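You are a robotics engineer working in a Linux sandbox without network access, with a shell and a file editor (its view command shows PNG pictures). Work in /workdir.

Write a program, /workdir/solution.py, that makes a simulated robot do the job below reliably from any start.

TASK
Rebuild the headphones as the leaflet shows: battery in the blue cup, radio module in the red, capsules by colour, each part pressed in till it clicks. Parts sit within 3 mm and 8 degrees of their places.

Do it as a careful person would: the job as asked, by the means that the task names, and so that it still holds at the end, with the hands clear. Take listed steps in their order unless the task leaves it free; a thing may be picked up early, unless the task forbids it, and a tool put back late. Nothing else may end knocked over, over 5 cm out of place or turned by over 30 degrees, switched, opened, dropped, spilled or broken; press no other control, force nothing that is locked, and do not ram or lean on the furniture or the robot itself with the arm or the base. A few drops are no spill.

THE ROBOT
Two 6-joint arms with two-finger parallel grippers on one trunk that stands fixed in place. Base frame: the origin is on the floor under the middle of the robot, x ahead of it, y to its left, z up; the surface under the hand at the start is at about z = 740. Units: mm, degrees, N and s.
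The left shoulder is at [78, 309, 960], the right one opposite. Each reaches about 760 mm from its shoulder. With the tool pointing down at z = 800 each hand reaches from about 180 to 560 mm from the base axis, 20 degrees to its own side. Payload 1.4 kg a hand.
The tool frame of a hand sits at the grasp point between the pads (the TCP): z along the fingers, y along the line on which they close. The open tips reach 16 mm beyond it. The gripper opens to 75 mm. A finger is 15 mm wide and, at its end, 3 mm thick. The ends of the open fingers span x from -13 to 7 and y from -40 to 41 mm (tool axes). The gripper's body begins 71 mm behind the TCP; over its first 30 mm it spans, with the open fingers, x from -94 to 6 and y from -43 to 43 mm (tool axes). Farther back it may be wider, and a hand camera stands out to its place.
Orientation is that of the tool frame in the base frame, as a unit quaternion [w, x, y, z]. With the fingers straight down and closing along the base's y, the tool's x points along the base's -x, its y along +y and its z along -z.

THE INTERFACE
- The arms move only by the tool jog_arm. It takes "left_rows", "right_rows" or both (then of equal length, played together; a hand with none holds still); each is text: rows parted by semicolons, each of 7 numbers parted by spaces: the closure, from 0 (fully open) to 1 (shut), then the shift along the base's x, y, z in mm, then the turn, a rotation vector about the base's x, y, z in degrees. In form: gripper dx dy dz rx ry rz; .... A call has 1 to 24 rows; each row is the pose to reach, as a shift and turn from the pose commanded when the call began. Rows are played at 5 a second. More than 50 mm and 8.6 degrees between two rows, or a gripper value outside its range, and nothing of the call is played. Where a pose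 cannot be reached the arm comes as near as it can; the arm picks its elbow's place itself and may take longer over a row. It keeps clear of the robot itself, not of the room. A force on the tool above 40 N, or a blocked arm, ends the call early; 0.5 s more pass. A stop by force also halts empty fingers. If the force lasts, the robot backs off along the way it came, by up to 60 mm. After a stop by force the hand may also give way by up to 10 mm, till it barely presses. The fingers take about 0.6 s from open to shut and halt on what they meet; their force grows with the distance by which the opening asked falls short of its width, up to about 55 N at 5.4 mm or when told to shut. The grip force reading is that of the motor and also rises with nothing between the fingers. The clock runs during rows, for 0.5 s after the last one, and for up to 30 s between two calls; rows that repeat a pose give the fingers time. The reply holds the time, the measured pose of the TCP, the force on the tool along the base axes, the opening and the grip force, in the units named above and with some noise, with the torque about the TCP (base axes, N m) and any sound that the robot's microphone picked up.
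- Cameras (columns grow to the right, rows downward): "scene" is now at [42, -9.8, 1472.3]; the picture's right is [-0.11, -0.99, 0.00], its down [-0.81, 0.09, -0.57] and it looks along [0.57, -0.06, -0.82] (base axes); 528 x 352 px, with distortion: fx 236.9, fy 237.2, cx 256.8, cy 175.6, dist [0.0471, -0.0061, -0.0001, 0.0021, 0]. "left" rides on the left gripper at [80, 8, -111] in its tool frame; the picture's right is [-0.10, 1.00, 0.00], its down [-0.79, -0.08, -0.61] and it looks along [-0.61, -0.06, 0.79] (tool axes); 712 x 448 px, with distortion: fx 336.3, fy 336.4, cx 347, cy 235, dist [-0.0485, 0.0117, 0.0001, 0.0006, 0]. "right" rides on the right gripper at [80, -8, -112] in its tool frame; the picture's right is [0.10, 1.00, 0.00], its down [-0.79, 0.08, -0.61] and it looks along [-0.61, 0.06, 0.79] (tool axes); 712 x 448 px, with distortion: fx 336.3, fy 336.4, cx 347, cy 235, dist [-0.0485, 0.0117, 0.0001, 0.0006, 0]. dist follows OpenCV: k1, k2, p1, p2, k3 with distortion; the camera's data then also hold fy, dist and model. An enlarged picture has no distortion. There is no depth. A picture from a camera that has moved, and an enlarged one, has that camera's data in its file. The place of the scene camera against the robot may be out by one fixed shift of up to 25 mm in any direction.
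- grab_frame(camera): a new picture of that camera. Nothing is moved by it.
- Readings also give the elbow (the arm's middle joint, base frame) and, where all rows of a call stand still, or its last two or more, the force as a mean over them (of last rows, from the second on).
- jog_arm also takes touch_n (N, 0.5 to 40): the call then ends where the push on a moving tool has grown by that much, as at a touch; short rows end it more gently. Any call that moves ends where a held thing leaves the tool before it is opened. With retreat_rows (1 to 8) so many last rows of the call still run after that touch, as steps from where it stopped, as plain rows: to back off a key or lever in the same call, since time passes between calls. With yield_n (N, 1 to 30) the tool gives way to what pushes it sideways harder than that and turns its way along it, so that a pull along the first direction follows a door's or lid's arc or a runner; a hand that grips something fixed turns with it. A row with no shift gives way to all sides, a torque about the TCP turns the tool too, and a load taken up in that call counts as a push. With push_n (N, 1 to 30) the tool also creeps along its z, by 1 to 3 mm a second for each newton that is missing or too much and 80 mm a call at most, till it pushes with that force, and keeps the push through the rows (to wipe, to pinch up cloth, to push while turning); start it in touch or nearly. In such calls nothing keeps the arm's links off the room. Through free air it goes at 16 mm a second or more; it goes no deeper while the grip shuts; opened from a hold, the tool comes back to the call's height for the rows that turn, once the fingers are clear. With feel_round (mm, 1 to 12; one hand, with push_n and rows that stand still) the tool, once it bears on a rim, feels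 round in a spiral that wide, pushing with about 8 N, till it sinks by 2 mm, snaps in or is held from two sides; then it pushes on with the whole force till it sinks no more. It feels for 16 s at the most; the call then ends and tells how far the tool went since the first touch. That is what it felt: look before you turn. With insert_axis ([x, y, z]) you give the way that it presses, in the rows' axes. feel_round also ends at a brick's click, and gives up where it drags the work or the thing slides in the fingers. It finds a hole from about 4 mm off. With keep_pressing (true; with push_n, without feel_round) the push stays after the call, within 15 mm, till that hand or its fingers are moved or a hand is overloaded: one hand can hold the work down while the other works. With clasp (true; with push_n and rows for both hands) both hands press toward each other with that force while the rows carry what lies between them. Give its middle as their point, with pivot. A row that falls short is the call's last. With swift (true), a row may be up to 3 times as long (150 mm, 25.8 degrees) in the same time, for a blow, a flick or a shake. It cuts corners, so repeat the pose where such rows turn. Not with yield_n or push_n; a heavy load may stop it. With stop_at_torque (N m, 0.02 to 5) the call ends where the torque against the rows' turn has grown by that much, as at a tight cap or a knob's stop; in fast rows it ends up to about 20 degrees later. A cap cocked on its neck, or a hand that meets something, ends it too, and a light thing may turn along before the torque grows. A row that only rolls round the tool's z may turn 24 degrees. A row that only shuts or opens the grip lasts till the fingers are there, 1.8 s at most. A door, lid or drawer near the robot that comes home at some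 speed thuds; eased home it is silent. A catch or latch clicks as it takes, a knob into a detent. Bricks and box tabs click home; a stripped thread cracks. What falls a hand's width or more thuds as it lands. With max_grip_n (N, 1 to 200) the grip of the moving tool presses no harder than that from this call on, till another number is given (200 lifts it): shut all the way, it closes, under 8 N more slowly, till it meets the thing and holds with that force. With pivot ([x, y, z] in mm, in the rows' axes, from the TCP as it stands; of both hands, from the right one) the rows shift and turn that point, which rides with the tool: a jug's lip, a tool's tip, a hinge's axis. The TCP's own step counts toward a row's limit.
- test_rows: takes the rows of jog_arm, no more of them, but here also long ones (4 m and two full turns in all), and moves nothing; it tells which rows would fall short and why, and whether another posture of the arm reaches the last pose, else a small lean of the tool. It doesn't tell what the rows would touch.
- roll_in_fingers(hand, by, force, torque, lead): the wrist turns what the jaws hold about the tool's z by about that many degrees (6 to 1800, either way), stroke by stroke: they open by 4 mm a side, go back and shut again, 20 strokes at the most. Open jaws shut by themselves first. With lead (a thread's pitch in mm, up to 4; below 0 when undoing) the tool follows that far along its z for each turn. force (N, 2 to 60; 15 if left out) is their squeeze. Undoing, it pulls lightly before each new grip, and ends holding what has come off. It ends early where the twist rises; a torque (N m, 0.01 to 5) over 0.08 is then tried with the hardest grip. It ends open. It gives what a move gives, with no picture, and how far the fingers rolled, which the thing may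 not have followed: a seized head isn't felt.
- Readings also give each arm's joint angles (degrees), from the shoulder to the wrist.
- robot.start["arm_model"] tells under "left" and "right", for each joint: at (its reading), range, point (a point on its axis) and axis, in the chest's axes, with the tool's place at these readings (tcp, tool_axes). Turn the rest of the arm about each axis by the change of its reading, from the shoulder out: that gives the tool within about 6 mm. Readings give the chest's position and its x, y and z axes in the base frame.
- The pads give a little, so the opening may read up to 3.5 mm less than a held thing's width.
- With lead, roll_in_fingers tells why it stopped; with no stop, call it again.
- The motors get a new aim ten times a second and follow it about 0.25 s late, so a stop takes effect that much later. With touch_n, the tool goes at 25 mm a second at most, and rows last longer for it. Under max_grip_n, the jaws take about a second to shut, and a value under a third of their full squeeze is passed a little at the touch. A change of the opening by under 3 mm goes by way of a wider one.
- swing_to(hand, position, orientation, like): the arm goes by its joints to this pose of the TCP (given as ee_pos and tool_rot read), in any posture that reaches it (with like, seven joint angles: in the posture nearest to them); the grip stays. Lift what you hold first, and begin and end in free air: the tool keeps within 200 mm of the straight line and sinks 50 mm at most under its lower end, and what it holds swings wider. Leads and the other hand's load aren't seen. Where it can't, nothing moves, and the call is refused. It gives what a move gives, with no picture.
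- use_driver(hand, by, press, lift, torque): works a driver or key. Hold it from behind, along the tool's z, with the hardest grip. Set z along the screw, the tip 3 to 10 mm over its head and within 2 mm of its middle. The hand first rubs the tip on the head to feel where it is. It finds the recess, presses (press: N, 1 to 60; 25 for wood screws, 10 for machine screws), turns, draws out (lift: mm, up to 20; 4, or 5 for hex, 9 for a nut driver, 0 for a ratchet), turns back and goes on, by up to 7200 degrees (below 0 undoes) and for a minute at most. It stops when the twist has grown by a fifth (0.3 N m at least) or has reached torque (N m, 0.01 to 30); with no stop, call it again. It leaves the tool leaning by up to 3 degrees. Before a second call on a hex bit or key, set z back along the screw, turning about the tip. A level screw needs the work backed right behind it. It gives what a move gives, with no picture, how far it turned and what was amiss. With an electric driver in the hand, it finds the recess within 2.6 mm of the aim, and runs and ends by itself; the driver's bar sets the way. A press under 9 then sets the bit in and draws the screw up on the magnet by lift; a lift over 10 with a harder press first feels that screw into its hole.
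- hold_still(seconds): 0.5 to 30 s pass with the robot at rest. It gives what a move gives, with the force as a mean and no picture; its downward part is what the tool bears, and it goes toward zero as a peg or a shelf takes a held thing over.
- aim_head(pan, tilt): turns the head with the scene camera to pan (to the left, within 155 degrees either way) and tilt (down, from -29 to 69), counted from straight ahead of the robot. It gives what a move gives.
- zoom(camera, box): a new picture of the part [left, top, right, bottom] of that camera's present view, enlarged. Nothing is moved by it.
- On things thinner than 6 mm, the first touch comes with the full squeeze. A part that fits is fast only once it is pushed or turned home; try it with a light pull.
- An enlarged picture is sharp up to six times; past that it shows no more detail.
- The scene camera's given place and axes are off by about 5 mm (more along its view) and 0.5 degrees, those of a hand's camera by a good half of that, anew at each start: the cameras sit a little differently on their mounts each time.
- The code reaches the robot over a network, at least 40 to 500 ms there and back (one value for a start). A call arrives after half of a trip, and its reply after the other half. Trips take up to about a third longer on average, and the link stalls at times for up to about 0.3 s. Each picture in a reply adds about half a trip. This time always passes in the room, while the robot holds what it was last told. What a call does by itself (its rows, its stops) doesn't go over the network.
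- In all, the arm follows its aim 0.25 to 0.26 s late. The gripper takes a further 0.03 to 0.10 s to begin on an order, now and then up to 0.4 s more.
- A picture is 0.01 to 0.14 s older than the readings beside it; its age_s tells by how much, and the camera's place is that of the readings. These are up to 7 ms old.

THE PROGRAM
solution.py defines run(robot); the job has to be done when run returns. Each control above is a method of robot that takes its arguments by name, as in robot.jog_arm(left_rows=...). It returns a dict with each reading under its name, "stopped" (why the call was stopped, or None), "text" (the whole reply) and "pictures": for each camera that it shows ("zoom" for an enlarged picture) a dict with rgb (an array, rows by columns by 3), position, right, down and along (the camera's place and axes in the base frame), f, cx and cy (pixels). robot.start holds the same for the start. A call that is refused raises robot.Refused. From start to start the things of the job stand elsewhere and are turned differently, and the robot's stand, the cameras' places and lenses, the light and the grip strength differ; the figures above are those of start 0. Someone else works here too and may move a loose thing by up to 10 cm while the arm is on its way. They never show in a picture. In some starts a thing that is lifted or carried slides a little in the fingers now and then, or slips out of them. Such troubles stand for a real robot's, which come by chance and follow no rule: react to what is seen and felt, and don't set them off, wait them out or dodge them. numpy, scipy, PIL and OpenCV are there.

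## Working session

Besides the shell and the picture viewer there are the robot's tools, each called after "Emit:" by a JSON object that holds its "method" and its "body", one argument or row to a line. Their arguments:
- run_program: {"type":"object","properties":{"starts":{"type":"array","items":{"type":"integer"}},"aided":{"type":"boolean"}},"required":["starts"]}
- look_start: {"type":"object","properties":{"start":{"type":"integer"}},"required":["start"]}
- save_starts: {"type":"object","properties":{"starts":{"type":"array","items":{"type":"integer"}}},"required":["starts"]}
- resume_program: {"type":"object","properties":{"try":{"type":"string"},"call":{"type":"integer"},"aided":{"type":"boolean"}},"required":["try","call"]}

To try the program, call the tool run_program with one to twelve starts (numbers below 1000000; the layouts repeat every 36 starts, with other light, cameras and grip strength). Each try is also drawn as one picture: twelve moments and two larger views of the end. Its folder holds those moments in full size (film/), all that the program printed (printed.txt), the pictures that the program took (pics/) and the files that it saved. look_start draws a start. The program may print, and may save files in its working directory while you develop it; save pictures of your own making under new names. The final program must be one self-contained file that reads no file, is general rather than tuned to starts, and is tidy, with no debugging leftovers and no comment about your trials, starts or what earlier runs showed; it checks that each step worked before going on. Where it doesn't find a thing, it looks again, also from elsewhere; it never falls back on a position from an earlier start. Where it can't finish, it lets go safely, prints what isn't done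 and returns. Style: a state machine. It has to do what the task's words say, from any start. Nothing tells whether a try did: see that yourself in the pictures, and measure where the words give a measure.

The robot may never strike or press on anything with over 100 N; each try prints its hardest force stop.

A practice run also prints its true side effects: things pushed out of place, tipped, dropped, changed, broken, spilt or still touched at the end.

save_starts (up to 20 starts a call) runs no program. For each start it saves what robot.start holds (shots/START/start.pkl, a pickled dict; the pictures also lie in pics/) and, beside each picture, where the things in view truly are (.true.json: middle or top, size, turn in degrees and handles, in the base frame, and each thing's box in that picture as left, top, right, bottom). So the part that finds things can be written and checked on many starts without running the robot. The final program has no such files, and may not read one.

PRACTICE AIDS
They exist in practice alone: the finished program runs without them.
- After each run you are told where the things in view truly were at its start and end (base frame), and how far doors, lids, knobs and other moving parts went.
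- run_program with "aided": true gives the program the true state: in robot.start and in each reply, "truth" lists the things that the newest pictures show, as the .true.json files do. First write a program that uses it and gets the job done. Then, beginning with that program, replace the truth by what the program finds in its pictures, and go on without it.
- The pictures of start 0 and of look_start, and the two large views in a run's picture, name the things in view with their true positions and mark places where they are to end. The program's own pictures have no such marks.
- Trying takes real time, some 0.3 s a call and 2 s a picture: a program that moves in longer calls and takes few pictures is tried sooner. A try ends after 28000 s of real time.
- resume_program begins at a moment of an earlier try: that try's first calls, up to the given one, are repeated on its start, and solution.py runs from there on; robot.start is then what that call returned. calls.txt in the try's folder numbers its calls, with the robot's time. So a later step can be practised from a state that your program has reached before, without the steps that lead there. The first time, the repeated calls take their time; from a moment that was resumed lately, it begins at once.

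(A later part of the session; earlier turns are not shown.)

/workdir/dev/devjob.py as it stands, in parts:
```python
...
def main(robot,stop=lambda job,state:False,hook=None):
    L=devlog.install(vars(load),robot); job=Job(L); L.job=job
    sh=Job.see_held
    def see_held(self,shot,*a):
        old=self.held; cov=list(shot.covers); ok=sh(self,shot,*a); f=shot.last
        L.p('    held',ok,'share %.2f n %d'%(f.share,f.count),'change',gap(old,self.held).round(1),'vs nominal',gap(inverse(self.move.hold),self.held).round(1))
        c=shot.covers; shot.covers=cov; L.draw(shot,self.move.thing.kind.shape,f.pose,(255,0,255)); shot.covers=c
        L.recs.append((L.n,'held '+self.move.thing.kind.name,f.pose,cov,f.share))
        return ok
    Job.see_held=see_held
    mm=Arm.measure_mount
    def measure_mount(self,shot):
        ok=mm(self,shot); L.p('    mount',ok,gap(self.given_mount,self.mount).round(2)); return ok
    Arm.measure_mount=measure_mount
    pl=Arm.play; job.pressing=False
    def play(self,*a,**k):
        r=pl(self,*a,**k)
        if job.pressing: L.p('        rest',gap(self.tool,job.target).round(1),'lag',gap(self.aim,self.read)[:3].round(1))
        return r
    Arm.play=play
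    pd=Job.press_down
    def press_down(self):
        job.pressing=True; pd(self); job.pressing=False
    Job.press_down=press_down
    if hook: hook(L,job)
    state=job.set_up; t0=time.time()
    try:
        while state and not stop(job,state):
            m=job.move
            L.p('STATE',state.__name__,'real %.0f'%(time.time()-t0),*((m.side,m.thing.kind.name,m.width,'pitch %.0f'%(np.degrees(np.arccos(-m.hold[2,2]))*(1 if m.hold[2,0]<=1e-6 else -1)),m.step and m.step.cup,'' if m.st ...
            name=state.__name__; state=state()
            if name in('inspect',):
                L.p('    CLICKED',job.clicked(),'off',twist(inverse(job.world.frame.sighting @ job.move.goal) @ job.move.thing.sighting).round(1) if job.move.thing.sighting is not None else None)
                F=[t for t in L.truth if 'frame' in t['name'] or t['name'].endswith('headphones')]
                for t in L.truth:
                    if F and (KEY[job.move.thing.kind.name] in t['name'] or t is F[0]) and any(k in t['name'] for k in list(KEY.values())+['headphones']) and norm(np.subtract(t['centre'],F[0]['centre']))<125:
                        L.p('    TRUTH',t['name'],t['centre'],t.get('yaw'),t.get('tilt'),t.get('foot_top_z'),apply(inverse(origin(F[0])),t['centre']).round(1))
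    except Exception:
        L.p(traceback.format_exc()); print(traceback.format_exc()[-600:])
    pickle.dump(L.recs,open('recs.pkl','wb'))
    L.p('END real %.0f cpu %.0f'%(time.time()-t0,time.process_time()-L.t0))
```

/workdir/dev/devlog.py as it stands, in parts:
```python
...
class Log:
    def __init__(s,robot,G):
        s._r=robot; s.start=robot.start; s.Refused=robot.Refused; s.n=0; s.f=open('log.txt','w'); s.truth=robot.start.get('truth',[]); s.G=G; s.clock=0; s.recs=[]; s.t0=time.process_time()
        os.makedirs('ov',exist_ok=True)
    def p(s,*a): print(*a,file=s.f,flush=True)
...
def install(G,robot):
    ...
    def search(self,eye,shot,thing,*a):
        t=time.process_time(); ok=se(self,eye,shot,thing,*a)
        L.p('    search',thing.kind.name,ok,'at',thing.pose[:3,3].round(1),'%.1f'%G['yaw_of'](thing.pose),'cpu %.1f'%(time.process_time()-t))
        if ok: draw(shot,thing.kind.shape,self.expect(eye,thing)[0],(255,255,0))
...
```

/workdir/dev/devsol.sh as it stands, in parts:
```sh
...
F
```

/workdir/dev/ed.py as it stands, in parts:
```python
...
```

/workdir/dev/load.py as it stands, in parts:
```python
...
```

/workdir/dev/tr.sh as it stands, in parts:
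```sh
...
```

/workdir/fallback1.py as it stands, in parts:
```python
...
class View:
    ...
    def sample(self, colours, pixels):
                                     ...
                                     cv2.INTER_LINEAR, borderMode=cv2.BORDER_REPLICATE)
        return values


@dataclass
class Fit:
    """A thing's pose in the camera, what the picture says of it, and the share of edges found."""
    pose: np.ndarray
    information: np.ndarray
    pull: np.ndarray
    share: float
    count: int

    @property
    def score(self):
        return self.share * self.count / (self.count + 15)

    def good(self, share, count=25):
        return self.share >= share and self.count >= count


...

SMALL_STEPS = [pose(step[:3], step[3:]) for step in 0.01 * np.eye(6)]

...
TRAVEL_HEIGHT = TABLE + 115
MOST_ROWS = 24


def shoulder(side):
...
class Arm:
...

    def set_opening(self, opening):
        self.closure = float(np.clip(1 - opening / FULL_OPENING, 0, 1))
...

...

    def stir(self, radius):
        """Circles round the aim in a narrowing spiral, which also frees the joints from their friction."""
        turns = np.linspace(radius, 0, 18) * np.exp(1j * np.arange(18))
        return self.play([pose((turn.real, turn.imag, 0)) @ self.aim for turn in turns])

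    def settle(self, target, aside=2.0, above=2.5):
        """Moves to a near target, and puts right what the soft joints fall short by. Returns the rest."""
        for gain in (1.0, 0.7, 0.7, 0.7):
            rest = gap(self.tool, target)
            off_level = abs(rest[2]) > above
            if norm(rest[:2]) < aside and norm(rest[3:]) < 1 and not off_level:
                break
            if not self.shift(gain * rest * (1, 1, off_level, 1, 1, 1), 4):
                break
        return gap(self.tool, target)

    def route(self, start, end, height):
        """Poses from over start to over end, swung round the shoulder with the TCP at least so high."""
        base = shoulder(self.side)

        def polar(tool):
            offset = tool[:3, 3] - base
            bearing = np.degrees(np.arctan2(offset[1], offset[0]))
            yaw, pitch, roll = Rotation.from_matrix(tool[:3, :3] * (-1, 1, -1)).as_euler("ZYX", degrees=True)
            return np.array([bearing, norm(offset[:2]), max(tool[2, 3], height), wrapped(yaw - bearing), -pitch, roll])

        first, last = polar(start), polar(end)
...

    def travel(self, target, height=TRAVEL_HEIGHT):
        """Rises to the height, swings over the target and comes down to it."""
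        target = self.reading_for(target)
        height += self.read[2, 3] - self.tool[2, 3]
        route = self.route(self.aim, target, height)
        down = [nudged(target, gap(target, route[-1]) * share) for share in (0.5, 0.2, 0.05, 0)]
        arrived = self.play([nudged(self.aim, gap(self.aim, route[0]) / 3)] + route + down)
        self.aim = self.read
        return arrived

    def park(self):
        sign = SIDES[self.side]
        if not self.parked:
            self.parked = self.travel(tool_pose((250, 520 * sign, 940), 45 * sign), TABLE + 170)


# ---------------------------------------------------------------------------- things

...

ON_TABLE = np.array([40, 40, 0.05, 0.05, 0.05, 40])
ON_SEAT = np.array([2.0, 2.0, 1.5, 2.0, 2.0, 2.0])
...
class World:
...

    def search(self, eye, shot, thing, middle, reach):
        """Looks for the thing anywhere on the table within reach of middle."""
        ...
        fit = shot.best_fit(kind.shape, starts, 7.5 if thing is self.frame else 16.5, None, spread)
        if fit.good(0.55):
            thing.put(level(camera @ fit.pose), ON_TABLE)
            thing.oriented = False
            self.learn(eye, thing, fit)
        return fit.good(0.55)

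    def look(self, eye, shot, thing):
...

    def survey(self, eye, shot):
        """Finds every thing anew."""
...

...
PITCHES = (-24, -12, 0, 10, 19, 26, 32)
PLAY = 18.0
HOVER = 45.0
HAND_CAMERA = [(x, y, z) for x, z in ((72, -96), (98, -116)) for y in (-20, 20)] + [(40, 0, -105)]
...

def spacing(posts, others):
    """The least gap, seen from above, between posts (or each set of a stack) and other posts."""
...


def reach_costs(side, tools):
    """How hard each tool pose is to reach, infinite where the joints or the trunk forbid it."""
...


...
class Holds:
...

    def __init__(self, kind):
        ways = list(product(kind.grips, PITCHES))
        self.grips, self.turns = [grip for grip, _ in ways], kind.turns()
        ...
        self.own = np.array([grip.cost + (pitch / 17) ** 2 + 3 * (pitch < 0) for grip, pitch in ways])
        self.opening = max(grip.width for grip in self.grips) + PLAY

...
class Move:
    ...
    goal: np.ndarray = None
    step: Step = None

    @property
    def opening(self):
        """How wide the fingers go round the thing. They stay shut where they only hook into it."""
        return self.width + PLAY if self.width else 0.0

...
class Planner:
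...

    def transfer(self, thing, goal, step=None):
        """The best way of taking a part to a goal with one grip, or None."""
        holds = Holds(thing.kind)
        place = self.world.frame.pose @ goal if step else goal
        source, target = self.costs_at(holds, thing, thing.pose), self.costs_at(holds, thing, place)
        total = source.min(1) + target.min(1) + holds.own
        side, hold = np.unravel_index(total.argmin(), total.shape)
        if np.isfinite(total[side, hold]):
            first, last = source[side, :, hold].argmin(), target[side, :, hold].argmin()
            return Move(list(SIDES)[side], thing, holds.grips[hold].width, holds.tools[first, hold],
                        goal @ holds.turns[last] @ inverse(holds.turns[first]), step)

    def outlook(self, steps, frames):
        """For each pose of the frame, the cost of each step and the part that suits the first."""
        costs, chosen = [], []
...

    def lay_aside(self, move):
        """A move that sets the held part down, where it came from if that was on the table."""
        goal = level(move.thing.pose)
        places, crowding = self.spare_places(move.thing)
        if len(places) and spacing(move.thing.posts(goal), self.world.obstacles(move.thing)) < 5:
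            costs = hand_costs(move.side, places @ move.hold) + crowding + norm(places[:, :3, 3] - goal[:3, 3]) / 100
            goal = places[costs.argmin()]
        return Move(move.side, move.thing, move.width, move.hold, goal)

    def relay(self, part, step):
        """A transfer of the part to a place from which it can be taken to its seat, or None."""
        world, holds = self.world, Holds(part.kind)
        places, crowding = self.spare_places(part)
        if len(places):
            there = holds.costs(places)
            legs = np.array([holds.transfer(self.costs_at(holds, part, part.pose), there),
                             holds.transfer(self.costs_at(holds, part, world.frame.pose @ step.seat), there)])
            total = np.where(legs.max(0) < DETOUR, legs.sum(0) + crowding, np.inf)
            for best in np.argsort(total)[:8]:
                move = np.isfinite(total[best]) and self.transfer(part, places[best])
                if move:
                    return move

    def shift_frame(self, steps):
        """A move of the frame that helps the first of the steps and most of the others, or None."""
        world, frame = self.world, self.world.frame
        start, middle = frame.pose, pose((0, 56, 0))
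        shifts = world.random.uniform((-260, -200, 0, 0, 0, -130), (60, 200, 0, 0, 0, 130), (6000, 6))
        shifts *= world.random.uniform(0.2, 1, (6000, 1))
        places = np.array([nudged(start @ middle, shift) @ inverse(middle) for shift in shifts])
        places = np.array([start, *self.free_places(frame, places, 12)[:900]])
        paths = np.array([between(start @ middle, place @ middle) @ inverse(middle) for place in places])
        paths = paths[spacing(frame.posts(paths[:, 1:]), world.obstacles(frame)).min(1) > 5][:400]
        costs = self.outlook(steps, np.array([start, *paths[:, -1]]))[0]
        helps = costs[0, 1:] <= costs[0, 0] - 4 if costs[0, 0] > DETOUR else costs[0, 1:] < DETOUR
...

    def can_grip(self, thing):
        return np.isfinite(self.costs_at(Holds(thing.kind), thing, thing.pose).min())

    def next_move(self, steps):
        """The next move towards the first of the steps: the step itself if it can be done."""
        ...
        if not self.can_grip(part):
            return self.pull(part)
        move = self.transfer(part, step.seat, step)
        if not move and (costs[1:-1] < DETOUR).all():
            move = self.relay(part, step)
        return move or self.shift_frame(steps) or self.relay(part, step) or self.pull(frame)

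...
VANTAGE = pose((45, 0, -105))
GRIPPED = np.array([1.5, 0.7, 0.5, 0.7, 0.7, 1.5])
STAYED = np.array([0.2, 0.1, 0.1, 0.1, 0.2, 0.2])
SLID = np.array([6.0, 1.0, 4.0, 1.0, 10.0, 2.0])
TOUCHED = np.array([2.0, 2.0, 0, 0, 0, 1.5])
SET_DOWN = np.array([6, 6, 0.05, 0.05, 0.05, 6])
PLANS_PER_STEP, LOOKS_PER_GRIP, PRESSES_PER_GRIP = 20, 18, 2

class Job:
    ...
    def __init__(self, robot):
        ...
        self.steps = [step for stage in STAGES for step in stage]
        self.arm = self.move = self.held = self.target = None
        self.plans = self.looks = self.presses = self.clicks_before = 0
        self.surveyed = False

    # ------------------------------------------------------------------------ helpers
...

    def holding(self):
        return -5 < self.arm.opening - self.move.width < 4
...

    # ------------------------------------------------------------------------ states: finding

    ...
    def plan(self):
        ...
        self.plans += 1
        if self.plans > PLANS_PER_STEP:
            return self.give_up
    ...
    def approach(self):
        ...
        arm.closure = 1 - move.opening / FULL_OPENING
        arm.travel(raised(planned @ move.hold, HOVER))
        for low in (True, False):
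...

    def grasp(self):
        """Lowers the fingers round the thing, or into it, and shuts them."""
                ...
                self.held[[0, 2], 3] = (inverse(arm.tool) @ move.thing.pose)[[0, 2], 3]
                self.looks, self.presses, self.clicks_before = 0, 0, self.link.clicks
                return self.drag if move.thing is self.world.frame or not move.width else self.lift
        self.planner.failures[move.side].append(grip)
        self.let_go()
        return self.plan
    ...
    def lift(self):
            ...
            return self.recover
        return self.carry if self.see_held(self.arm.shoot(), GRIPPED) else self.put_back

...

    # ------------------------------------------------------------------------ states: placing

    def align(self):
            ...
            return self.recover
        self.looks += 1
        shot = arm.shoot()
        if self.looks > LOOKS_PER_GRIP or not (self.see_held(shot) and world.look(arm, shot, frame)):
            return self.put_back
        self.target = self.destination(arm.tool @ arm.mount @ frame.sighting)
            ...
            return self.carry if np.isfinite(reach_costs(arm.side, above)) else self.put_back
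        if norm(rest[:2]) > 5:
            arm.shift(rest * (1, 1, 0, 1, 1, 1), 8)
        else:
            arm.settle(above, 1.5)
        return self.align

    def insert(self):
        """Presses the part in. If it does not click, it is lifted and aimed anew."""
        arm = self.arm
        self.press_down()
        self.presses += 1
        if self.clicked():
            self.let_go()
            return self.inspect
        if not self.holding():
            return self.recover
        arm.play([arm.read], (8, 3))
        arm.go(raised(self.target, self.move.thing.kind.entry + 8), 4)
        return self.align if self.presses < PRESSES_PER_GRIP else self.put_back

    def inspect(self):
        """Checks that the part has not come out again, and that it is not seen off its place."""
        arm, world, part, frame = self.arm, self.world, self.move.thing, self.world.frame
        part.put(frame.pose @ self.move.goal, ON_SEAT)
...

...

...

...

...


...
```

```bash
cd /workdir/dev; ./tr.sh 027_start49 250 275 200 | cut -c1-190; python3 - <<'E'
from off import *
d='/workdir/runs/027_start49'
ims=[rgb8(pic(d,n))[90:330,200:560] for n in (256,260,265) if n in picmap(d)]
print([n for n in picmap(d) if 240<n<275])
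Image.fromarray(cv2.resize(np.hstack(ims),None,fx=1.5,fy=1.5)).save('/workdir/a.png')
E
```

```text
 #250 l n3 [0.49 0.3 -1.1 -20.2 0.1 0.5 -0.6] [573.6, 188.8, 793.6] 37.9 
 #252 grab_frame left
 confirm ear pad True share 0.91 n 84 chi 0 [ 0. -0.1 0.2 -0.1 -0.1 0. ] at [574.7 226. 740. ] 4.6
STATE grasp 
 #253 l n6 [0.49 -1.1 -0.6 -23.0 -0.2 0.0 0.3] [572.3, 188.6, 772.0] 37.9 
 #254 l n3 [1.00 0.0 0.0 0.0 0.0 0.0 0.0] [572.4, 188.9, 772.0] 19.4 
STATE lift 
 #255 l n4 [1.00 0.9 0.8 21.4 0.4 -0.1 -0.3] [569.4, 190.0, 781.8] 19.3 
 #257 grab_frame left
 held True share 0.91 n 73 change [ 0.2 -0. 0.6 0.6 0.7 -0.8] vs nominal [ 1. -0. 2. 0.6 0.7 -0.8]
STATE carry 
 #258 l n14 [1.00 -34.4 -148.1 44.5 -0.4 -1.8 -53.5] [538.3, 41.4, 834.6] 19.4 
STATE align 
 #260 grab_frame left
 held True share 0.75 n 60 change [ 1.5 -0.5 -0.9 0.3 1.5 -0.9] vs nominal [ 2.4 -0.5 1.1 1. 2.1 -1.7]
 confirm frame True share 0.85 n 162 chi 5 [ 0.6 -0.3 -0.3 0.4 -0.4 -0. ] at [569.5 -1.1 739.9] -89.3
 #261 l n5 [1.00 -0.5 -1.5 -19.7 -1.5 -1.6 -0.3] [537.2, 40.0, 810.9] 19.3 
 #262 l n1 [1.00 0.4 -0.1 2.9 -0.3 -0.3 0.1] [536.6, 41.0, 811.4] 19.3 
 #263 l n1 [1.00 1.0 -0.5 2.5 -0.2 -0.2 0.1] [537.5, 40.7, 813.6] 19.3 
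STATE align 
 #265 grab_frame left
 held True share 0.61 n 46 change [ 0.1 0. 0. 0. -0. -0.1] vs nominal [ 2.6 -0.5 1.1 1. 2.1 -1.8]
 confirm frame True share 0.77 n 135 chi 8 [-0.5 -0.2 0.1 -0. 0.1 0.6] at [569.3 -1. 739.9] -89.1
STATE insert 
 #266 l n1 [1.00 0.5 0.2 -2.0 0.0 0.0 0.0] [537.8, 40.3, 812.9] 19.2  | rest [ 0.1 0.2 -4.6 0.6 0.1 1.1] lag [-1.9 0.8 -5.4]
 #267 l n1 [1.00 0.1 0.1 -2.0 0.0 0.0 0.0] [538.1, 39.4, 813.1] 19.2  | rest [-0.4 0.7 -4.9 0.6 0.2 1. ] lag [-1.7 -0.2 -3.2]
 #268 l n1 [1.00 -0.2 0.4 -2.0 0.0 0.0 0.0] [538.7, 39.8, 812.2] 19.2  | rest [-0.8 0.5 -3.9 0.7 0.5 1. ] lag [-0.9 -0.2 -2.1]
 #269 l n1 [1.00 -0.5 0.3 -2.0 0.0 0.0 0.0] [538.6, 39.7, 810.8] 19.2  | rest [-0.8 0.6 -2.5 0.8 0.5 0.9] lag [-0.5 -0.6 -1.5]
 #270 l n1 [1.00 -0.5 0.3 -2.0 0.0 0.0 0.0] [538.7, 39.5, 810.5] 19.1  | rest [-0.9 0.7 -2.1 0.8 0.7 1. ] lag [ 0.1 -1.2 0.2]
 #271 l n1 [1.00 -0.5 0.4 -2.0 0.0 0.0 0.0] [538.7, 39.4, 809.9] 19.1 ['heard: snap'] | rest [-0.9 0.7 -1.5 1. 0.9 0.9] lag [ 0.6 -1.6 1.6]
 #272 l n3 [0.49 0.0 0.0 0.0 0.0 0.0 0.0] [538.8, 39.7, 809.4] 38.3 
 #273 l n5 [0.49 0.9 -1.0 46.0 0.0 -0.2 -0.5] [536.7, 40.5, 846.3] 38.3 
STATE inspect 
 #275 grab_frame left
 confirm ear pad True share 0.65 n 61 chi 0 [ 0.7 -0.4 -0. -0.3 0.4 -0. ] at [568.4 61.4 775.4] -49.3
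 confirm frame True share 0.77 n 214 chi 3 [ 0.4 0.9 -0.4 -0.3 0.2 0.5] at [570.4 -1.4 739.9] -88.6
 CLICKED True off [-0.1 -0.4 0.2 -0.2 0.1 -0.5]
 TRUTH bare headphone frame [626.0, -3.0, 753.0] -89.0 0 [740.0, 766.0] [ 0. 56. 13.]
 TRUTH ear pad [569.0, 58.0, 788.0] -156.0 0 [775.0, 801.0] [-62. 0.1 48. ]
STATE plan 
STATE approach  right ear pad 20.2 pitch 32 red 

[245, 249, 252, 257, 260, 265]
```

View /workdir/a.png

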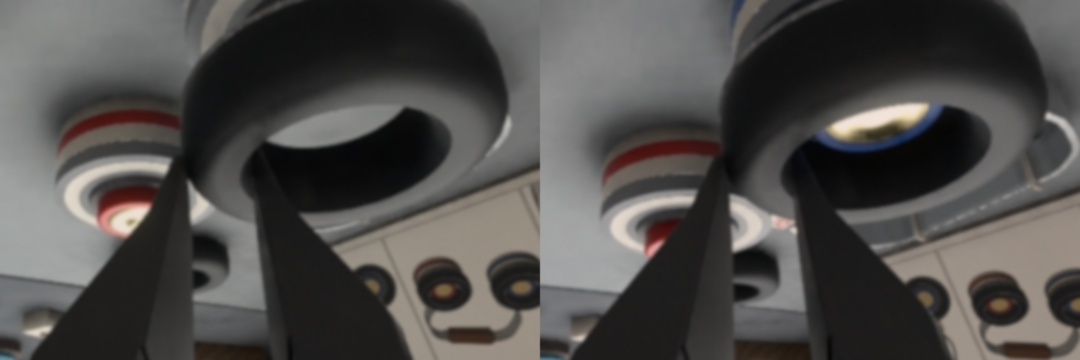

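```bash
cd /workdir/dev; python3 - <<'E'
from ed import *
# --- vision
sub(C,'''        return values


@dataclass
class Fit:''','''        return values

    def grain(self):
        """The direction of the edge at each pixel, doubled so that it does not matter which side is lighter."""
        root = np.sqrt(self.rgb + 10)
        doubled = ((cv2.Sobel(root, -1, 1, 0) + 1j * cv2.Sobel(root, -1, 0, 1)) ** 2).sum(-1)
        doubled /= abs(doubled) + 6
        return np.dstack([doubled.real, doubled.imag]).astype(np.float32)


@dataclass
class Fit:''')
sub(C,'''SMALL_STEPS = [''','''class Imprint:
    """The edges that a held part shows to the hand's camera. They stay in place unless it slides."""

    def __init__(self, shot, shape, placed):
        view = shot.views[0]
        mask = np.zeros(view.rgb.shape[:2], np.uint8)
        edges = apply(placed, shape.seen_from(inverse(placed)[:3, 3])[0])
        for corners, value, rim in [(edges, 1, 4)] + [(cover, 0, 8) for cover in shot.covers]:
            hull = np.int32(hull_of(view.project(corners)).round())
            cv2.polylines(cv2.fillConvexPoly(mask, hull, value), [hull], True, value, rim)
        self.grain = view.grain() * mask[..., None]

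    def is_in(self, shot, reach=25):
        padded = cv2.copyMakeBorder(shot.views[0].grain(), *[reach] * 4, cv2.BORDER_CONSTANT)
        match = cv2.matchTemplate(padded, self.grain, cv2.TM_CCORR) / ((self.grain ** 2).sum() + 1)
        return match[reach - 1:reach + 2, reach - 1:reach + 2].max() > max(0.4, match.max() - 0.02)


SMALL_STEPS = [''')
# --- arm
sub(D,"MOST_ROWS = 24\n","MOST_ROWS = 24\nFREE_LAG = 15.0\n")
sub(D,'''    def set_opening(''','''    @property
    def blocked(self):
        return norm(gap(self.aim, self.read)[:3]) > FREE_LAG

    def set_opening(''')
span(D,'''    def stir(''','''    def route(''','''    def stir(self, radius):
        """Circles and wriggles round the aim, less and less, which also frees the joints from their friction."""
        beats = np.arange(18)
        steps = np.column_stack([np.cos(beats), np.sin(beats), np.zeros((18, 3)), np.sin(1.4 * beats) / 3])
        return self.play([nudged(self.aim, step) for step in steps * np.linspace(radius, 0, 18)[:, None]])

    def settle(self, target, aside=2.0, above=2.5):
        """Moves to a near target, and puts right what the soft joints fall short by. Returns the rest."""
        for gain in (1.0, 0.7, 0.7, 0.7):
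            rest = gap(self.tool, target)
            off_level = abs(rest[2]) > above
            if norm(rest[:2]) < aside and norm(rest[3:]) < 1 and not off_level:
                break
            if not self.shift(gain * rest * (1, 1, off_level, 1, 1, 1), 4) or self.blocked:
                break
        return gap(self.tool, target)

    def lower(self, height):
        """Lowers the TCP to the height, or till it is held up. Returns how much is left."""
        for _ in range(40):
            left = self.tool[2, 3] - height
            if left < 1 or self.blocked or not self.shift((0, 0, -np.clip(left, 2, 8), 0, 0, 0), 4):
                break
        return self.tool[2, 3] - height

''')
span(D,'''    def travel(''','''    def park(''','''    def travel(self, target, height=TRAVEL_HEIGHT):
        """Rises to the height, swings over the target and comes down to it. False if it does not get there."""
        target = self.reading_for(target)
        height += self.read[2, 3] - self.tool[2, 3]
        top = self.route(self.read, self.read, height)[0]
        if top[2, 3] > self.read[2, 3] + 8:
            self.play([top], (15, 5))
            if self.read[2, 3] < top[2, 3] - 22:
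                return False
        route = self.route(self.aim, target, height)
        down = [nudged(target, gap(target, route[-1]) * share) for share in (0.5, 0.2, 0.05, 0)]
        arrived = self.play(route + down) and norm(gap(self.read, target)[:3]) < 25
        if arrived:
            self.aim = self.read
        return arrived

''')
# --- job
span(G,'''GRIPPED = ''','''TOUCHED''','''GRIPPED = np.array([1.5, 0.7, 0.5, 0.7, 0.7, 1.5])
SLID = np.array([3.0, 0.7, 3.0, 2.0, 3.0, 2.0])
''')
sub(G,"PLANS_PER_STEP, LOOKS_PER_GRIP, PRESSES_PER_GRIP = 20, 18, 2","PLANS_PER_STEP, SCANS_PER_STEP = 20, 4\nMOVES_PER_GRIP, PRESSES_PER_GRIP = 16, 2")
sub(G,'''        self.arm = self.move = self.held = self.target = None
        self.plans = self.looks = self.presses = self.clicks_before = 0
''','''        self.arm = self.move = self.held = self.gripped = self.imprint = self.target = None
        self.plans = self.scans = self.moves = self.presses = self.clicks_before = 0
''')
span(G,'''    def see_held(''','''    def holding(''','''    def see_held(self, shot, spreads):
        """Finds how the part sits in the fingers, within spreads of where it sat. Returns how well it shows."""
        shape, expected = self.move.thing.kind.shape, inverse(self.arm.mount) @ self.held
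        axes = in_axes(self.held) @ carried(self.held[:3, 3] - (0, 0, TIP - 5))
        spread = axes @ np.diag(spreads ** 2) @ axes.T
        steps = self.world.random.multivariate_normal(np.zeros(6), spread, 20 if spreads is SLID else 0)
        starts = [expected] + [expected @ pose(step[:3], step[3:]) for step in steps]
        fit = shot.best_fit(shape, starts, 3 * spreads[0], expected, spread)
        if fit.good(0.45, 12):
            self.held = self.arm.mount @ fit.pose
        self.imprint = Imprint(shot, shape, inverse(self.arm.mount) @ self.held)
        return fit.share

    def sits_well(self, shot):
        """Whether the part has stayed in the fingers, or slid only a little. Hides what is behind it."""
        if not self.imprint.is_in(shot) and self.see_held(shot, SLID) < 0.55:
            return False
        shot.covers.append(apply(inverse(self.arm.mount) @ self.held, self.move.thing.kind.hull()))
        slide = twist(self.held @ inverse(self.gripped))
        return norm(slide[:3]) < 5 and norm(slide[3:]) < 7

''')
span(G,'''    def press_down(''','''    # ------------------------------------------------------------------------ states: finding''','''    def press_down(self):
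        """Lowers the tool to its target, feels round if it is held up, and presses till the part clicks."""
        arm, spirals = self.arm, [3.5, 5.5, 7.5, 9.0]
        self.belief.loosen(self.world.frame.slots, TOUCHED)
        for _ in range(40):
            rest = gap(arm.tool, self.target)
            held_up = arm.lag > (10 if rest[2] < -0.5 else 18)
            if self.clicked() or rest[2] > 8 or arm.lag > (26 if spirals or rest[2] > -2.5 else FREE_LAG):
                break
            if held_up and spirals:
                moved = arm.shift([*rest[:2], 0, 0, 0, 0]) and (self.clicked() or arm.stir(spirals.pop(0)))
            else:
                moved = arm.shift([*(0.6 * rest[:2] * (arm.lag < 6)), -max(2, arm.lag / 4), 0, 0, 0])
            if not moved:
                break

    def foot_height(self, tool):
        """How far the lowest point of the held part is over the table, with the tool at this pose."""
        return apply(tool @ self.held, self.move.thing.kind.hull())[:, 2].min() - TABLE

    def fail(self, tool):
        """Makes the planner avoid this pose of the working hand."""
        self.planner.failures[self.arm.side].append(tool)

''')
sub(G,"        if self.plans > PLANS_PER_STEP:","        if self.plans > PLANS_PER_STEP or self.scans > SCANS_PER_STEP:")
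sub(G,"        self.surveyed = False\n        for spot, turn","        self.surveyed, self.scans = False, self.scans + 1\n        for spot, turn")
span(G,'''        arm.travel(raised(planned @ move.hold, HOVER))''','''    def grasp(''','''        if not arm.travel(raised(planned @ move.hold, HOVER)):
            self.fail(planned @ move.hold)
            return self.plan
        for low in (True, False):
            shot = arm.shoot()
            if not self.world.look(arm, shot, thing):
                return self.plan
            self.surveyed = False
            moved = gap(planned, thing.pose)
            if self.world.look_around(arm, shot, thing) or norm(moved[:2]) > 15 or abs(moved[5]) > 10:
                return self.plan
            if low:
                arm.go(raised(thing.pose @ move.hold, 23))
        return self.grasp

''')
sub(G,"self.looks, self.presses, self.clicks_before = 0, 0","self.moves, self.presses, self.clicks_before = 0, 0")
sub(G,"        self.planner.failures[move.side].append(grip)\n","        self.fail(grip)\n")
span(G,'''        return self.carry if self.see_held(self.arm.shoot(), GRIPPED)''','''    # ------------------------------------------------------------------------ states: placing''','''        share = self.see_held(self.arm.shoot(), GRIPPED)
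        self.gripped = self.held
        return self.carry if share > 0.3 else self.put_back

    def carry(self):
        """Takes the part over its goal, just clear of the others."""
        self.moves += 1
        if self.moves > MOVES_PER_GRIP + 5:
            return self.give_up
        height = self.world.obstacles()[:, 3].max(initial=TABLE + self.world.frame.kind.height) + 20 - TABLE
        self.target = self.destination(self.world.frame.pose)
        above = raised(self.target, height - self.foot_height(self.target))
        arrived = self.arm.travel(above, above[2, 3])
        if not self.holding():
            return self.recover
        if not arrived:
            return self.put_back
        return self.align if self.move.step else self.set_down

''')
sub(G,'''        self.looks += 1
        shot = arm.shoot()
        if self.looks > LOOKS_PER_GRIP or not (self.see_held(shot) and world.look(arm, shot, frame)):
''','''        self.moves += 1
        shot = arm.shoot()
        if self.moves > MOVES_PER_GRIP or not (self.sits_well(shot) and world.look(arm, shot, frame)):
''')
sub(G,'''        if norm(rest[:2]) > 5:
            arm.shift(rest * (1, 1, 0, 1, 1, 1), 8)
        else:
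            arm.settle(above, 1.5)
        return self.align
''','''        if norm(rest[:2]) > 5:
            arm.shift(rest * (1, 1, 0, 1, 1, 1), 8)
        elif arm.settle(above, 1.5)[2] < -4 and arm.blocked:
            return self.withdraw
        return self.align
''')
span(G,'''    def insert(''','''    def inspect(''','''    def insert(self):
        """Presses the part in, and lets go once it has clicked."""
        self.press_down()
        if not self.clicked():
            return self.withdraw
        self.let_go()
        return self.inspect

    def withdraw(self):
        """Lifts a part that has not gone in, to aim it anew."""
        arm = self.arm
        self.presses += 1
        arm.play([arm.read], (8, 3))
        if self.clicked():
            return self.insert
        if not self.holding():
            return self.recover
        arm.go(raised(arm.tool, max(self.move.thing.kind.entry + gap(arm.tool, self.target)[2], 0) + 12), 4)
        return self.align if self.presses < PRESSES_PER_GRIP else self.put_back

''')
sub(G,"norm(off[:3]) < 3 and norm(off[3:]) < 8:","norm(off[:3]) < 5 and norm(off[3:]) < 10:")
sub(G,"            self.plans = 0\n","            self.plans = self.scans = 0\n")
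sub(G,'''        self.planner.failures[self.move.side].append(self.destination(self.world.frame.pose))
''','''        self.fail(self.destination(self.world.frame.pose))
''')
span(G,'''    def set_down(''','''    def recover(''','''    def set_down(self):
        """Lowers the part onto the table. If it meets something else, another place is tried."""
        arm = self.arm
        arm.go(raised(arm.tool, 25 - self.foot_height(arm.tool)), 6)
        if arm.lower(self.target[2, 3] - 1.5) > 12 and self.holding():
            return self.put_back
        self.move.thing.put(level(arm.tool @ self.held), SET_DOWN)
        self.let_go()
        return self.review

''')
span(G,'''    def give_up(''','''def run(''','''    def give_up(self):
        if self.held is not None:
            self.arm.lower(self.arm.tool[2, 3] - self.foot_height(self.arm.tool))
            self.let_go()
        for arm in self.arms.values():
            arm.park()
        print("Not done:", ", ".join(f"{step.kind.name} ({step.cup or 'band'})" for step in self.steps))


''')
span(G,'''def run(''','','''def run(robot):
    job = Job(robot)
    state = job.set_up
    while state:
        try:
            state = state()
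        except robot.Refused as refusal:
            print("The robot refused a call:", refusal)
            state = None if state == job.give_up else job.give_up
''')
# --- world
sub(E,'''    def search(self, eye, shot, thing, middle, reach):''','''    def search(self, eye, shot, thing, middle, reach, share=0.55):''')
sub(E,'''        if fit.good(0.55):
            thing.put(level''','''        if fit.good(share):
            thing.put(level''')
sub(E,"        return fit.good(0.55)\n","        return fit.good(share)\n")
sub(E,'''    def survey(self''','''    def look_around(self, eye, shot, middle):
        """Checks the things that are, or may have come, near the one in the middle. True if one has moved."""
        spot, unseen, moved = middle.pose[:2, 3], [], False
        for thing in self.things():
            shown = shot.shows(self.expect(eye, thing)[0])
            if thing is not middle and not (shown and self.confirm(eye, shot, thing, 0.7)):
                unseen.insert(0 if shown else len(unseen), thing)
        for thing in unseen:
            before = thing.pose
            if spacing(thing.posts(), middle.posts()) < 150 and self.search(eye, shot, thing, spot, 110, 0.7):
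                moved |= norm(gap(before, thing.pose)[:2]) > 8
        return moved

    def survey(self''')
# --- planner
sub(F,'''    def __init__(self, kind):
        ways''','''    def __init__(self, kind, play=PLAY):
        ways''')
sub(F,"for grip in self.grips) + PLAY","for grip in self.grips) + play")
sub(F,"    step: Step = None\n","    step: Step = None\n    play: float = PLAY\n")
sub(F,"return self.width + PLAY if","return self.width + self.play if")
sub(F,"PLAY = 18.0\n","PLAY, LEAST_PLAY = 18.0, 9.0\n")
span(F,'''    def transfer(self, thing''','''    def outlook(''','''    def transfer(self, thing, goal, step=None):
        """The best way of taking a part to a goal with one grip, or None."""
        place = self.world.frame.pose @ goal if step else goal
        play = PLAY if self.can_grip(thing, PLAY) else LEAST_PLAY
        holds = Holds(thing.kind, play)
        source, target = self.costs_at(holds, thing, thing.pose), self.costs_at(holds, thing, place)
        total = source.min(1) + target.min(1) + holds.own
        side, hold = np.unravel_index(total.argmin(), total.shape)
        if np.isfinite(total[side, hold]):
            first, last = source[side, :, hold].argmin(), target[side, :, hold].argmin()
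            return Move(list(SIDES)[side], thing, holds.grips[hold].width, holds.tools[first, hold],
                        goal @ holds.turns[last] @ inverse(holds.turns[first]), step, play)

''')
span(F,'''    def lay_aside(''','''    def shift_frame(''','''    def lay_aside(self, move):
        """A move that sets the held part down, where it came from if that is free."""
        part = move.thing
        places, crowding = self.spare_places(part)
        if spacing(part.posts(level(part.pose)), self.world.obstacles(part)) > 5 or not len(places):
            places, crowding = np.array([level(part.pose), *places]), np.append(-3, crowding)
        tools = places @ move.hold
        costs = hand_costs(move.side, tools) + self.penalties(move.side, tools) + crowding
        costs += norm(places[:, :2, 3] - part.pose[:2, 3]) / 100
        return Move(move.side, part, move.width, move.hold, places[costs.argmin()], None, move.play)

    def relay(self, part, step=None):
        """A transfer of the part to a free place, from which it can be taken to the step's seat, or None."""
        holds = Holds(part.kind, LEAST_PLAY)
        places, crowding = self.spare_places(part)
        if len(places):
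            ends = [part.pose, self.world.frame.pose @ step.seat] if step else [part.pose]
            there = holds.costs(places)
            legs = np.array([holds.transfer(self.costs_at(holds, part, end), there) for end in ends])
            total = np.where(legs.max(0) < DETOUR, legs.sum(0) + crowding, np.inf)
            for best in np.argsort(total)[:8]:
                move = np.isfinite(total[best]) and self.transfer(part, places[best])
                if move:
                    return move

    def make_room(self, part):
        """A move that takes a close neighbour of the part away, or None."""
        others = [other for other in self.world.parts if other.found and other is not part]
        for other in sorted(others, key=lambda other: spacing(part.posts(), other.posts())):
            move = spacing(part.posts(), other.posts()) < 35 and self.relay(other)
            if move:
                return move

''')
span(F,'''    def can_grip(''','''    def next_move(''','''    def can_grip(self, thing, play=LEAST_PLAY):
        return np.isfinite(self.costs_at(Holds(thing.kind, play), thing, thing.pose).min())

''')
sub(F,"            return self.pull(part)\n","            return self.pull(part) or self.make_room(part)\n")
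sub(F,"        return move or self.shift_frame(steps) or self.relay(part, step) or self.pull(frame)","        return (move or self.shift_frame(steps) or self.relay(part, step) or self.make_room(part)\n                or self.pull(frame))")
# --- dev logging
span('dev/devjob.py','    sh=Job.see_held','    mm=Arm','''    sh=Job.see_held
    def see_held(self,shot,*a):
        old=self.held; ok=sh(self,shot,*a); f=shot.last
        L.p('    held',ok>.45,'share %.2f n %d'%(f.share,f.count),'change',gap(old,self.held).round(1),'vs nominal',gap(inverse(self.move.hold),self.held).round(1))
        if a[0] is SLID: L.p('    NOTE slid',gap(old,self.held).round(1))
        L.draw(shot,self.move.thing.kind.shape,f.pose,(255,0,255))
        L.recs.append((L.n,'held '+self.move.thing.kind.name,f.pose,list(shot.covers),f.share))
        return ok
    Job.see_held=see_held
    tv=Arm.travel
    def travel(self,target,*a):
        ok=tv(self,target,*a); L.p('    ' +('travel' if ok else 'NOTE travel failed'),gap(self.tool,target).round(1)); return ok
    Arm.travel=travel
    la=World.look_around
    def look_around(self,*a):
        L.quiet=True; m=la(self,*a); L.quiet=False
        if m: L.p('    NOTE neighbour moved')
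        return m
    World.look_around=look_around
''')
sub('dev/devlog.py',"s.t0=time.process_time()\n","s.t0=time.process_time(); s.quiet=False\n")
sub('dev/devlog.py',"L.p('    search',thing","L.p('    around' if L.quiet else '    search',thing")
E
sed -n 1,40p p1.py
```

```text
from off import *
from lay import layout
from sv import KEY,origin
import time
def world(st):
    W=World(Belief()); T=layout(st); used=[]
    for p in [W.frame]+W.parts:
        c=[t for t in T if KEY[p.kind.name] in t['name'] and id(t) not in used]
        if c: used.append(id(c[0])); p.put(origin(c[0]),np.zeros(6))
    W.mark_ground(); return W
def pitch(m): return np.degrees(np.arccos(-m.hold[2,2]))*(1 if m.hold[2,0]<=1e-6 else -1)
def sim(st,seed=0,W=None):
    W=W or world(st); P=Planner(W); steps=[s for g in STAGES for s in g]; o=[]; t0=time.time(); rs=np.random.default_rng(seed+st)
    c=[p for p in W.parts if p.kind is CUSHION][0]
    if seed%2: c.put(c.pose@pose(turn=(0,0,180)),np.zeros(6))
    while steps and len(o)<18:
        if not any(p.found for p in W.parts if p.kind is steps[0].kind): steps.pop(0); o.append('missing'); continue
        m=P.next_move(steps)
        if not m: o.append('FAIL'+steps[0].kind.name); break
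        if m.step: o.append('%s%d'%(m.side[0],round(pitch(m)))+('x' if m.width==34 else '')); W.join(steps.pop(0),m.thing)
        else:
            g=gap(m.thing.pose,m.goal); o.append('[%s %s %s%d %d,%d,%d%s]'%('pull' if m.width==0 else 'move',m.thing.kind.name[:5],m.side[0],round(pitch(m)),g[0],g[1],g[5],'')); m.thing.put(m.goal,np.zeros(6))
    print(st,' '.join(o),'%.0fs'%(time.time()-t0),flush=True)
if __name__=='__main__':
    for st in map(int,sys.argv[1:] or range(24)): sim(st,st//2)
```

```bash
cd /workdir/dev; python3 - <<'E'
from ed import *
s=open('/workdir/'+F).read(); a=s.index('def spacing('); b=s.index('def reach_costs('); blk=s[a:b]
open('/workdir/'+F,'w').write(s[:a]+s[b:])
sub(E,'ON_TABLE = ',blk+'ON_TABLE = ')
sub(E,'''        if fit.good(share):
            thing.put(level(camera @ fit.pose), ON_TABLE)
            thing.oriented = False
            self.learn(eye, thing, fit)
        return fit.good(share)
''','''        placed = level(camera @ fit.pose)
        if not fit.good(share) or any(norm(placed[:2, 3] - other) < 20 for other in others):
            return False
        thing.put(placed, ON_TABLE)
        thing.oriented = False
        self.learn(eye, thing, fit)
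        return True
''')
span(D,'''        for _ in range(40):
            left =''','''    def route(''','''        for _ in range(40):
            before = self.tool[2, 3]
            if before < height + 1 or not self.shift((0, 0, -np.clip(before - height, 2, 8), 0, 0, 0), 4):
                break
            if self.blocked and before - self.tool[2, 3] < 1.5:
                break
        return self.tool[2, 3] - height

''')
sub(D,'''        arrived = self.play(route + down) and norm(gap(self.read, target)[:3]) < 25
''','''        self.play(route + down)
        miss = gap(self.read, target)
        arrived = norm(miss[:3]) < 25 and norm(miss[3:]) < 10
''')
E
nproc; (for i in 0 1 2 3; do python3 p1.py $(seq $i 4 23) > /tmp/p$i.txt 2>&1 & done; wait; cat /tmp/p?.txt | sort -n | cut -c1-170); bash devsol.sh
```

```text
2
0 l0 r0 l0 r0 l0 r0 l0 r0 [move frame r19 -76,-114,61] r0 6s
1 r0 r0 l0 r0 l0 r0 l32 r0 [move frame r19 -42,-15,-60] r0 6s
2 r0 r0 l0 r0 r10 r0 l10 r0 r0 1s
3 r19 [move frame r10 -107,18,-57] r19x l0 r0 l0 r0 l32 [pull ear p r38 -137,-26,0] r10 [move cushi r0 5,-64,58] l32 8s
4 l0 r0 l0 r0 l0 r0 l0 r0 [move cushi r0 57,-68,-60] l32 1s
5 l0 r0 l0 r0 l0 r0 l0 r0 [move cushi r0 5,-213,86] l32 1s
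6 r10 [move frame r0 -79,-33,-17] r19 l0 r0 l26 r19 l26 r26 r32 7s
7 r10 r0 l0 r0 l0 r0 l0 r26 [move frame r10 10,33,71] l10 5s
8 l19 r19 l0 r0 l19 r19 [pull ear p l30 -136,29,0] l10 [pull ear p r38 -138,-19,0] r0 [move frame l19 -6,63,90] l10 5s
9 r19 [move frame r10 -154,27,-55] r0 l0 r0 l0 r0 l26 r26 l19 7s
10 r10 r0 l0 r0 r19 r0 l32 r0 [move frame r0 6,-73,123] r0 5s
11 r19 r0 l26 r0 r26 r0 l26 r26 [move frame r26 -59,-49,-65] r0 5s
12 r0 l32 r0 l26 r19 r32 r0 l26 [move cushi r0 -30,-107,-154] r0 1s
13 l26x r26x l26 r0 l26 r26 [pull ear p l30 -138,20,0] l26 r32 [move frame l26 6,46,56] [move cushi r10 -51,-60,-97] l32 4s
14 r0 r0 l0 r0 l0 r0 l0 r0 [move frame r19 33,-126,83] r0 5s
15 r10 r0 l0 r0 l0 r0 l0 r0 [move frame r19 -37,-28,-59] r0 4s
16 l32 l10 l32 l0 l32 l0 [move ear p r26 -270,60,-47] l32 l0 l26 1s
17 l10 r26 l0 r26 l0 r26 l0 r26 l0 1s
18 [move frame r26 -75,33,45] r0 r26x l0 r26 l0 r26 [pull ear p l30 -109,87,0] l0 [pull ear p r30 -139,-7,0] r26 l26 6s
19 r0 r0 l26 r0 r26 r19 l32 [pull ear p r50 -139,-8,0] r26 [move frame r10 -47,24,-105] r0 3s
20 l10 r10 l0 r0 l0 r0 l32 r19 [move frame l0 -36,101,80] l10 5s
21 l32 r10 l0 r0 r19 r0 l26 r0 [move frame r10 -27,6,-105] r0 4s
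22 l10 r0 l0 r0 l0 r0 l10 r0 [move frame r26 -1,-158,107] r10 2s
23 l0 r10 l0 r0 l0 r0 l0 r0 [move cushi r0 -12,111,58] r32 0s
```

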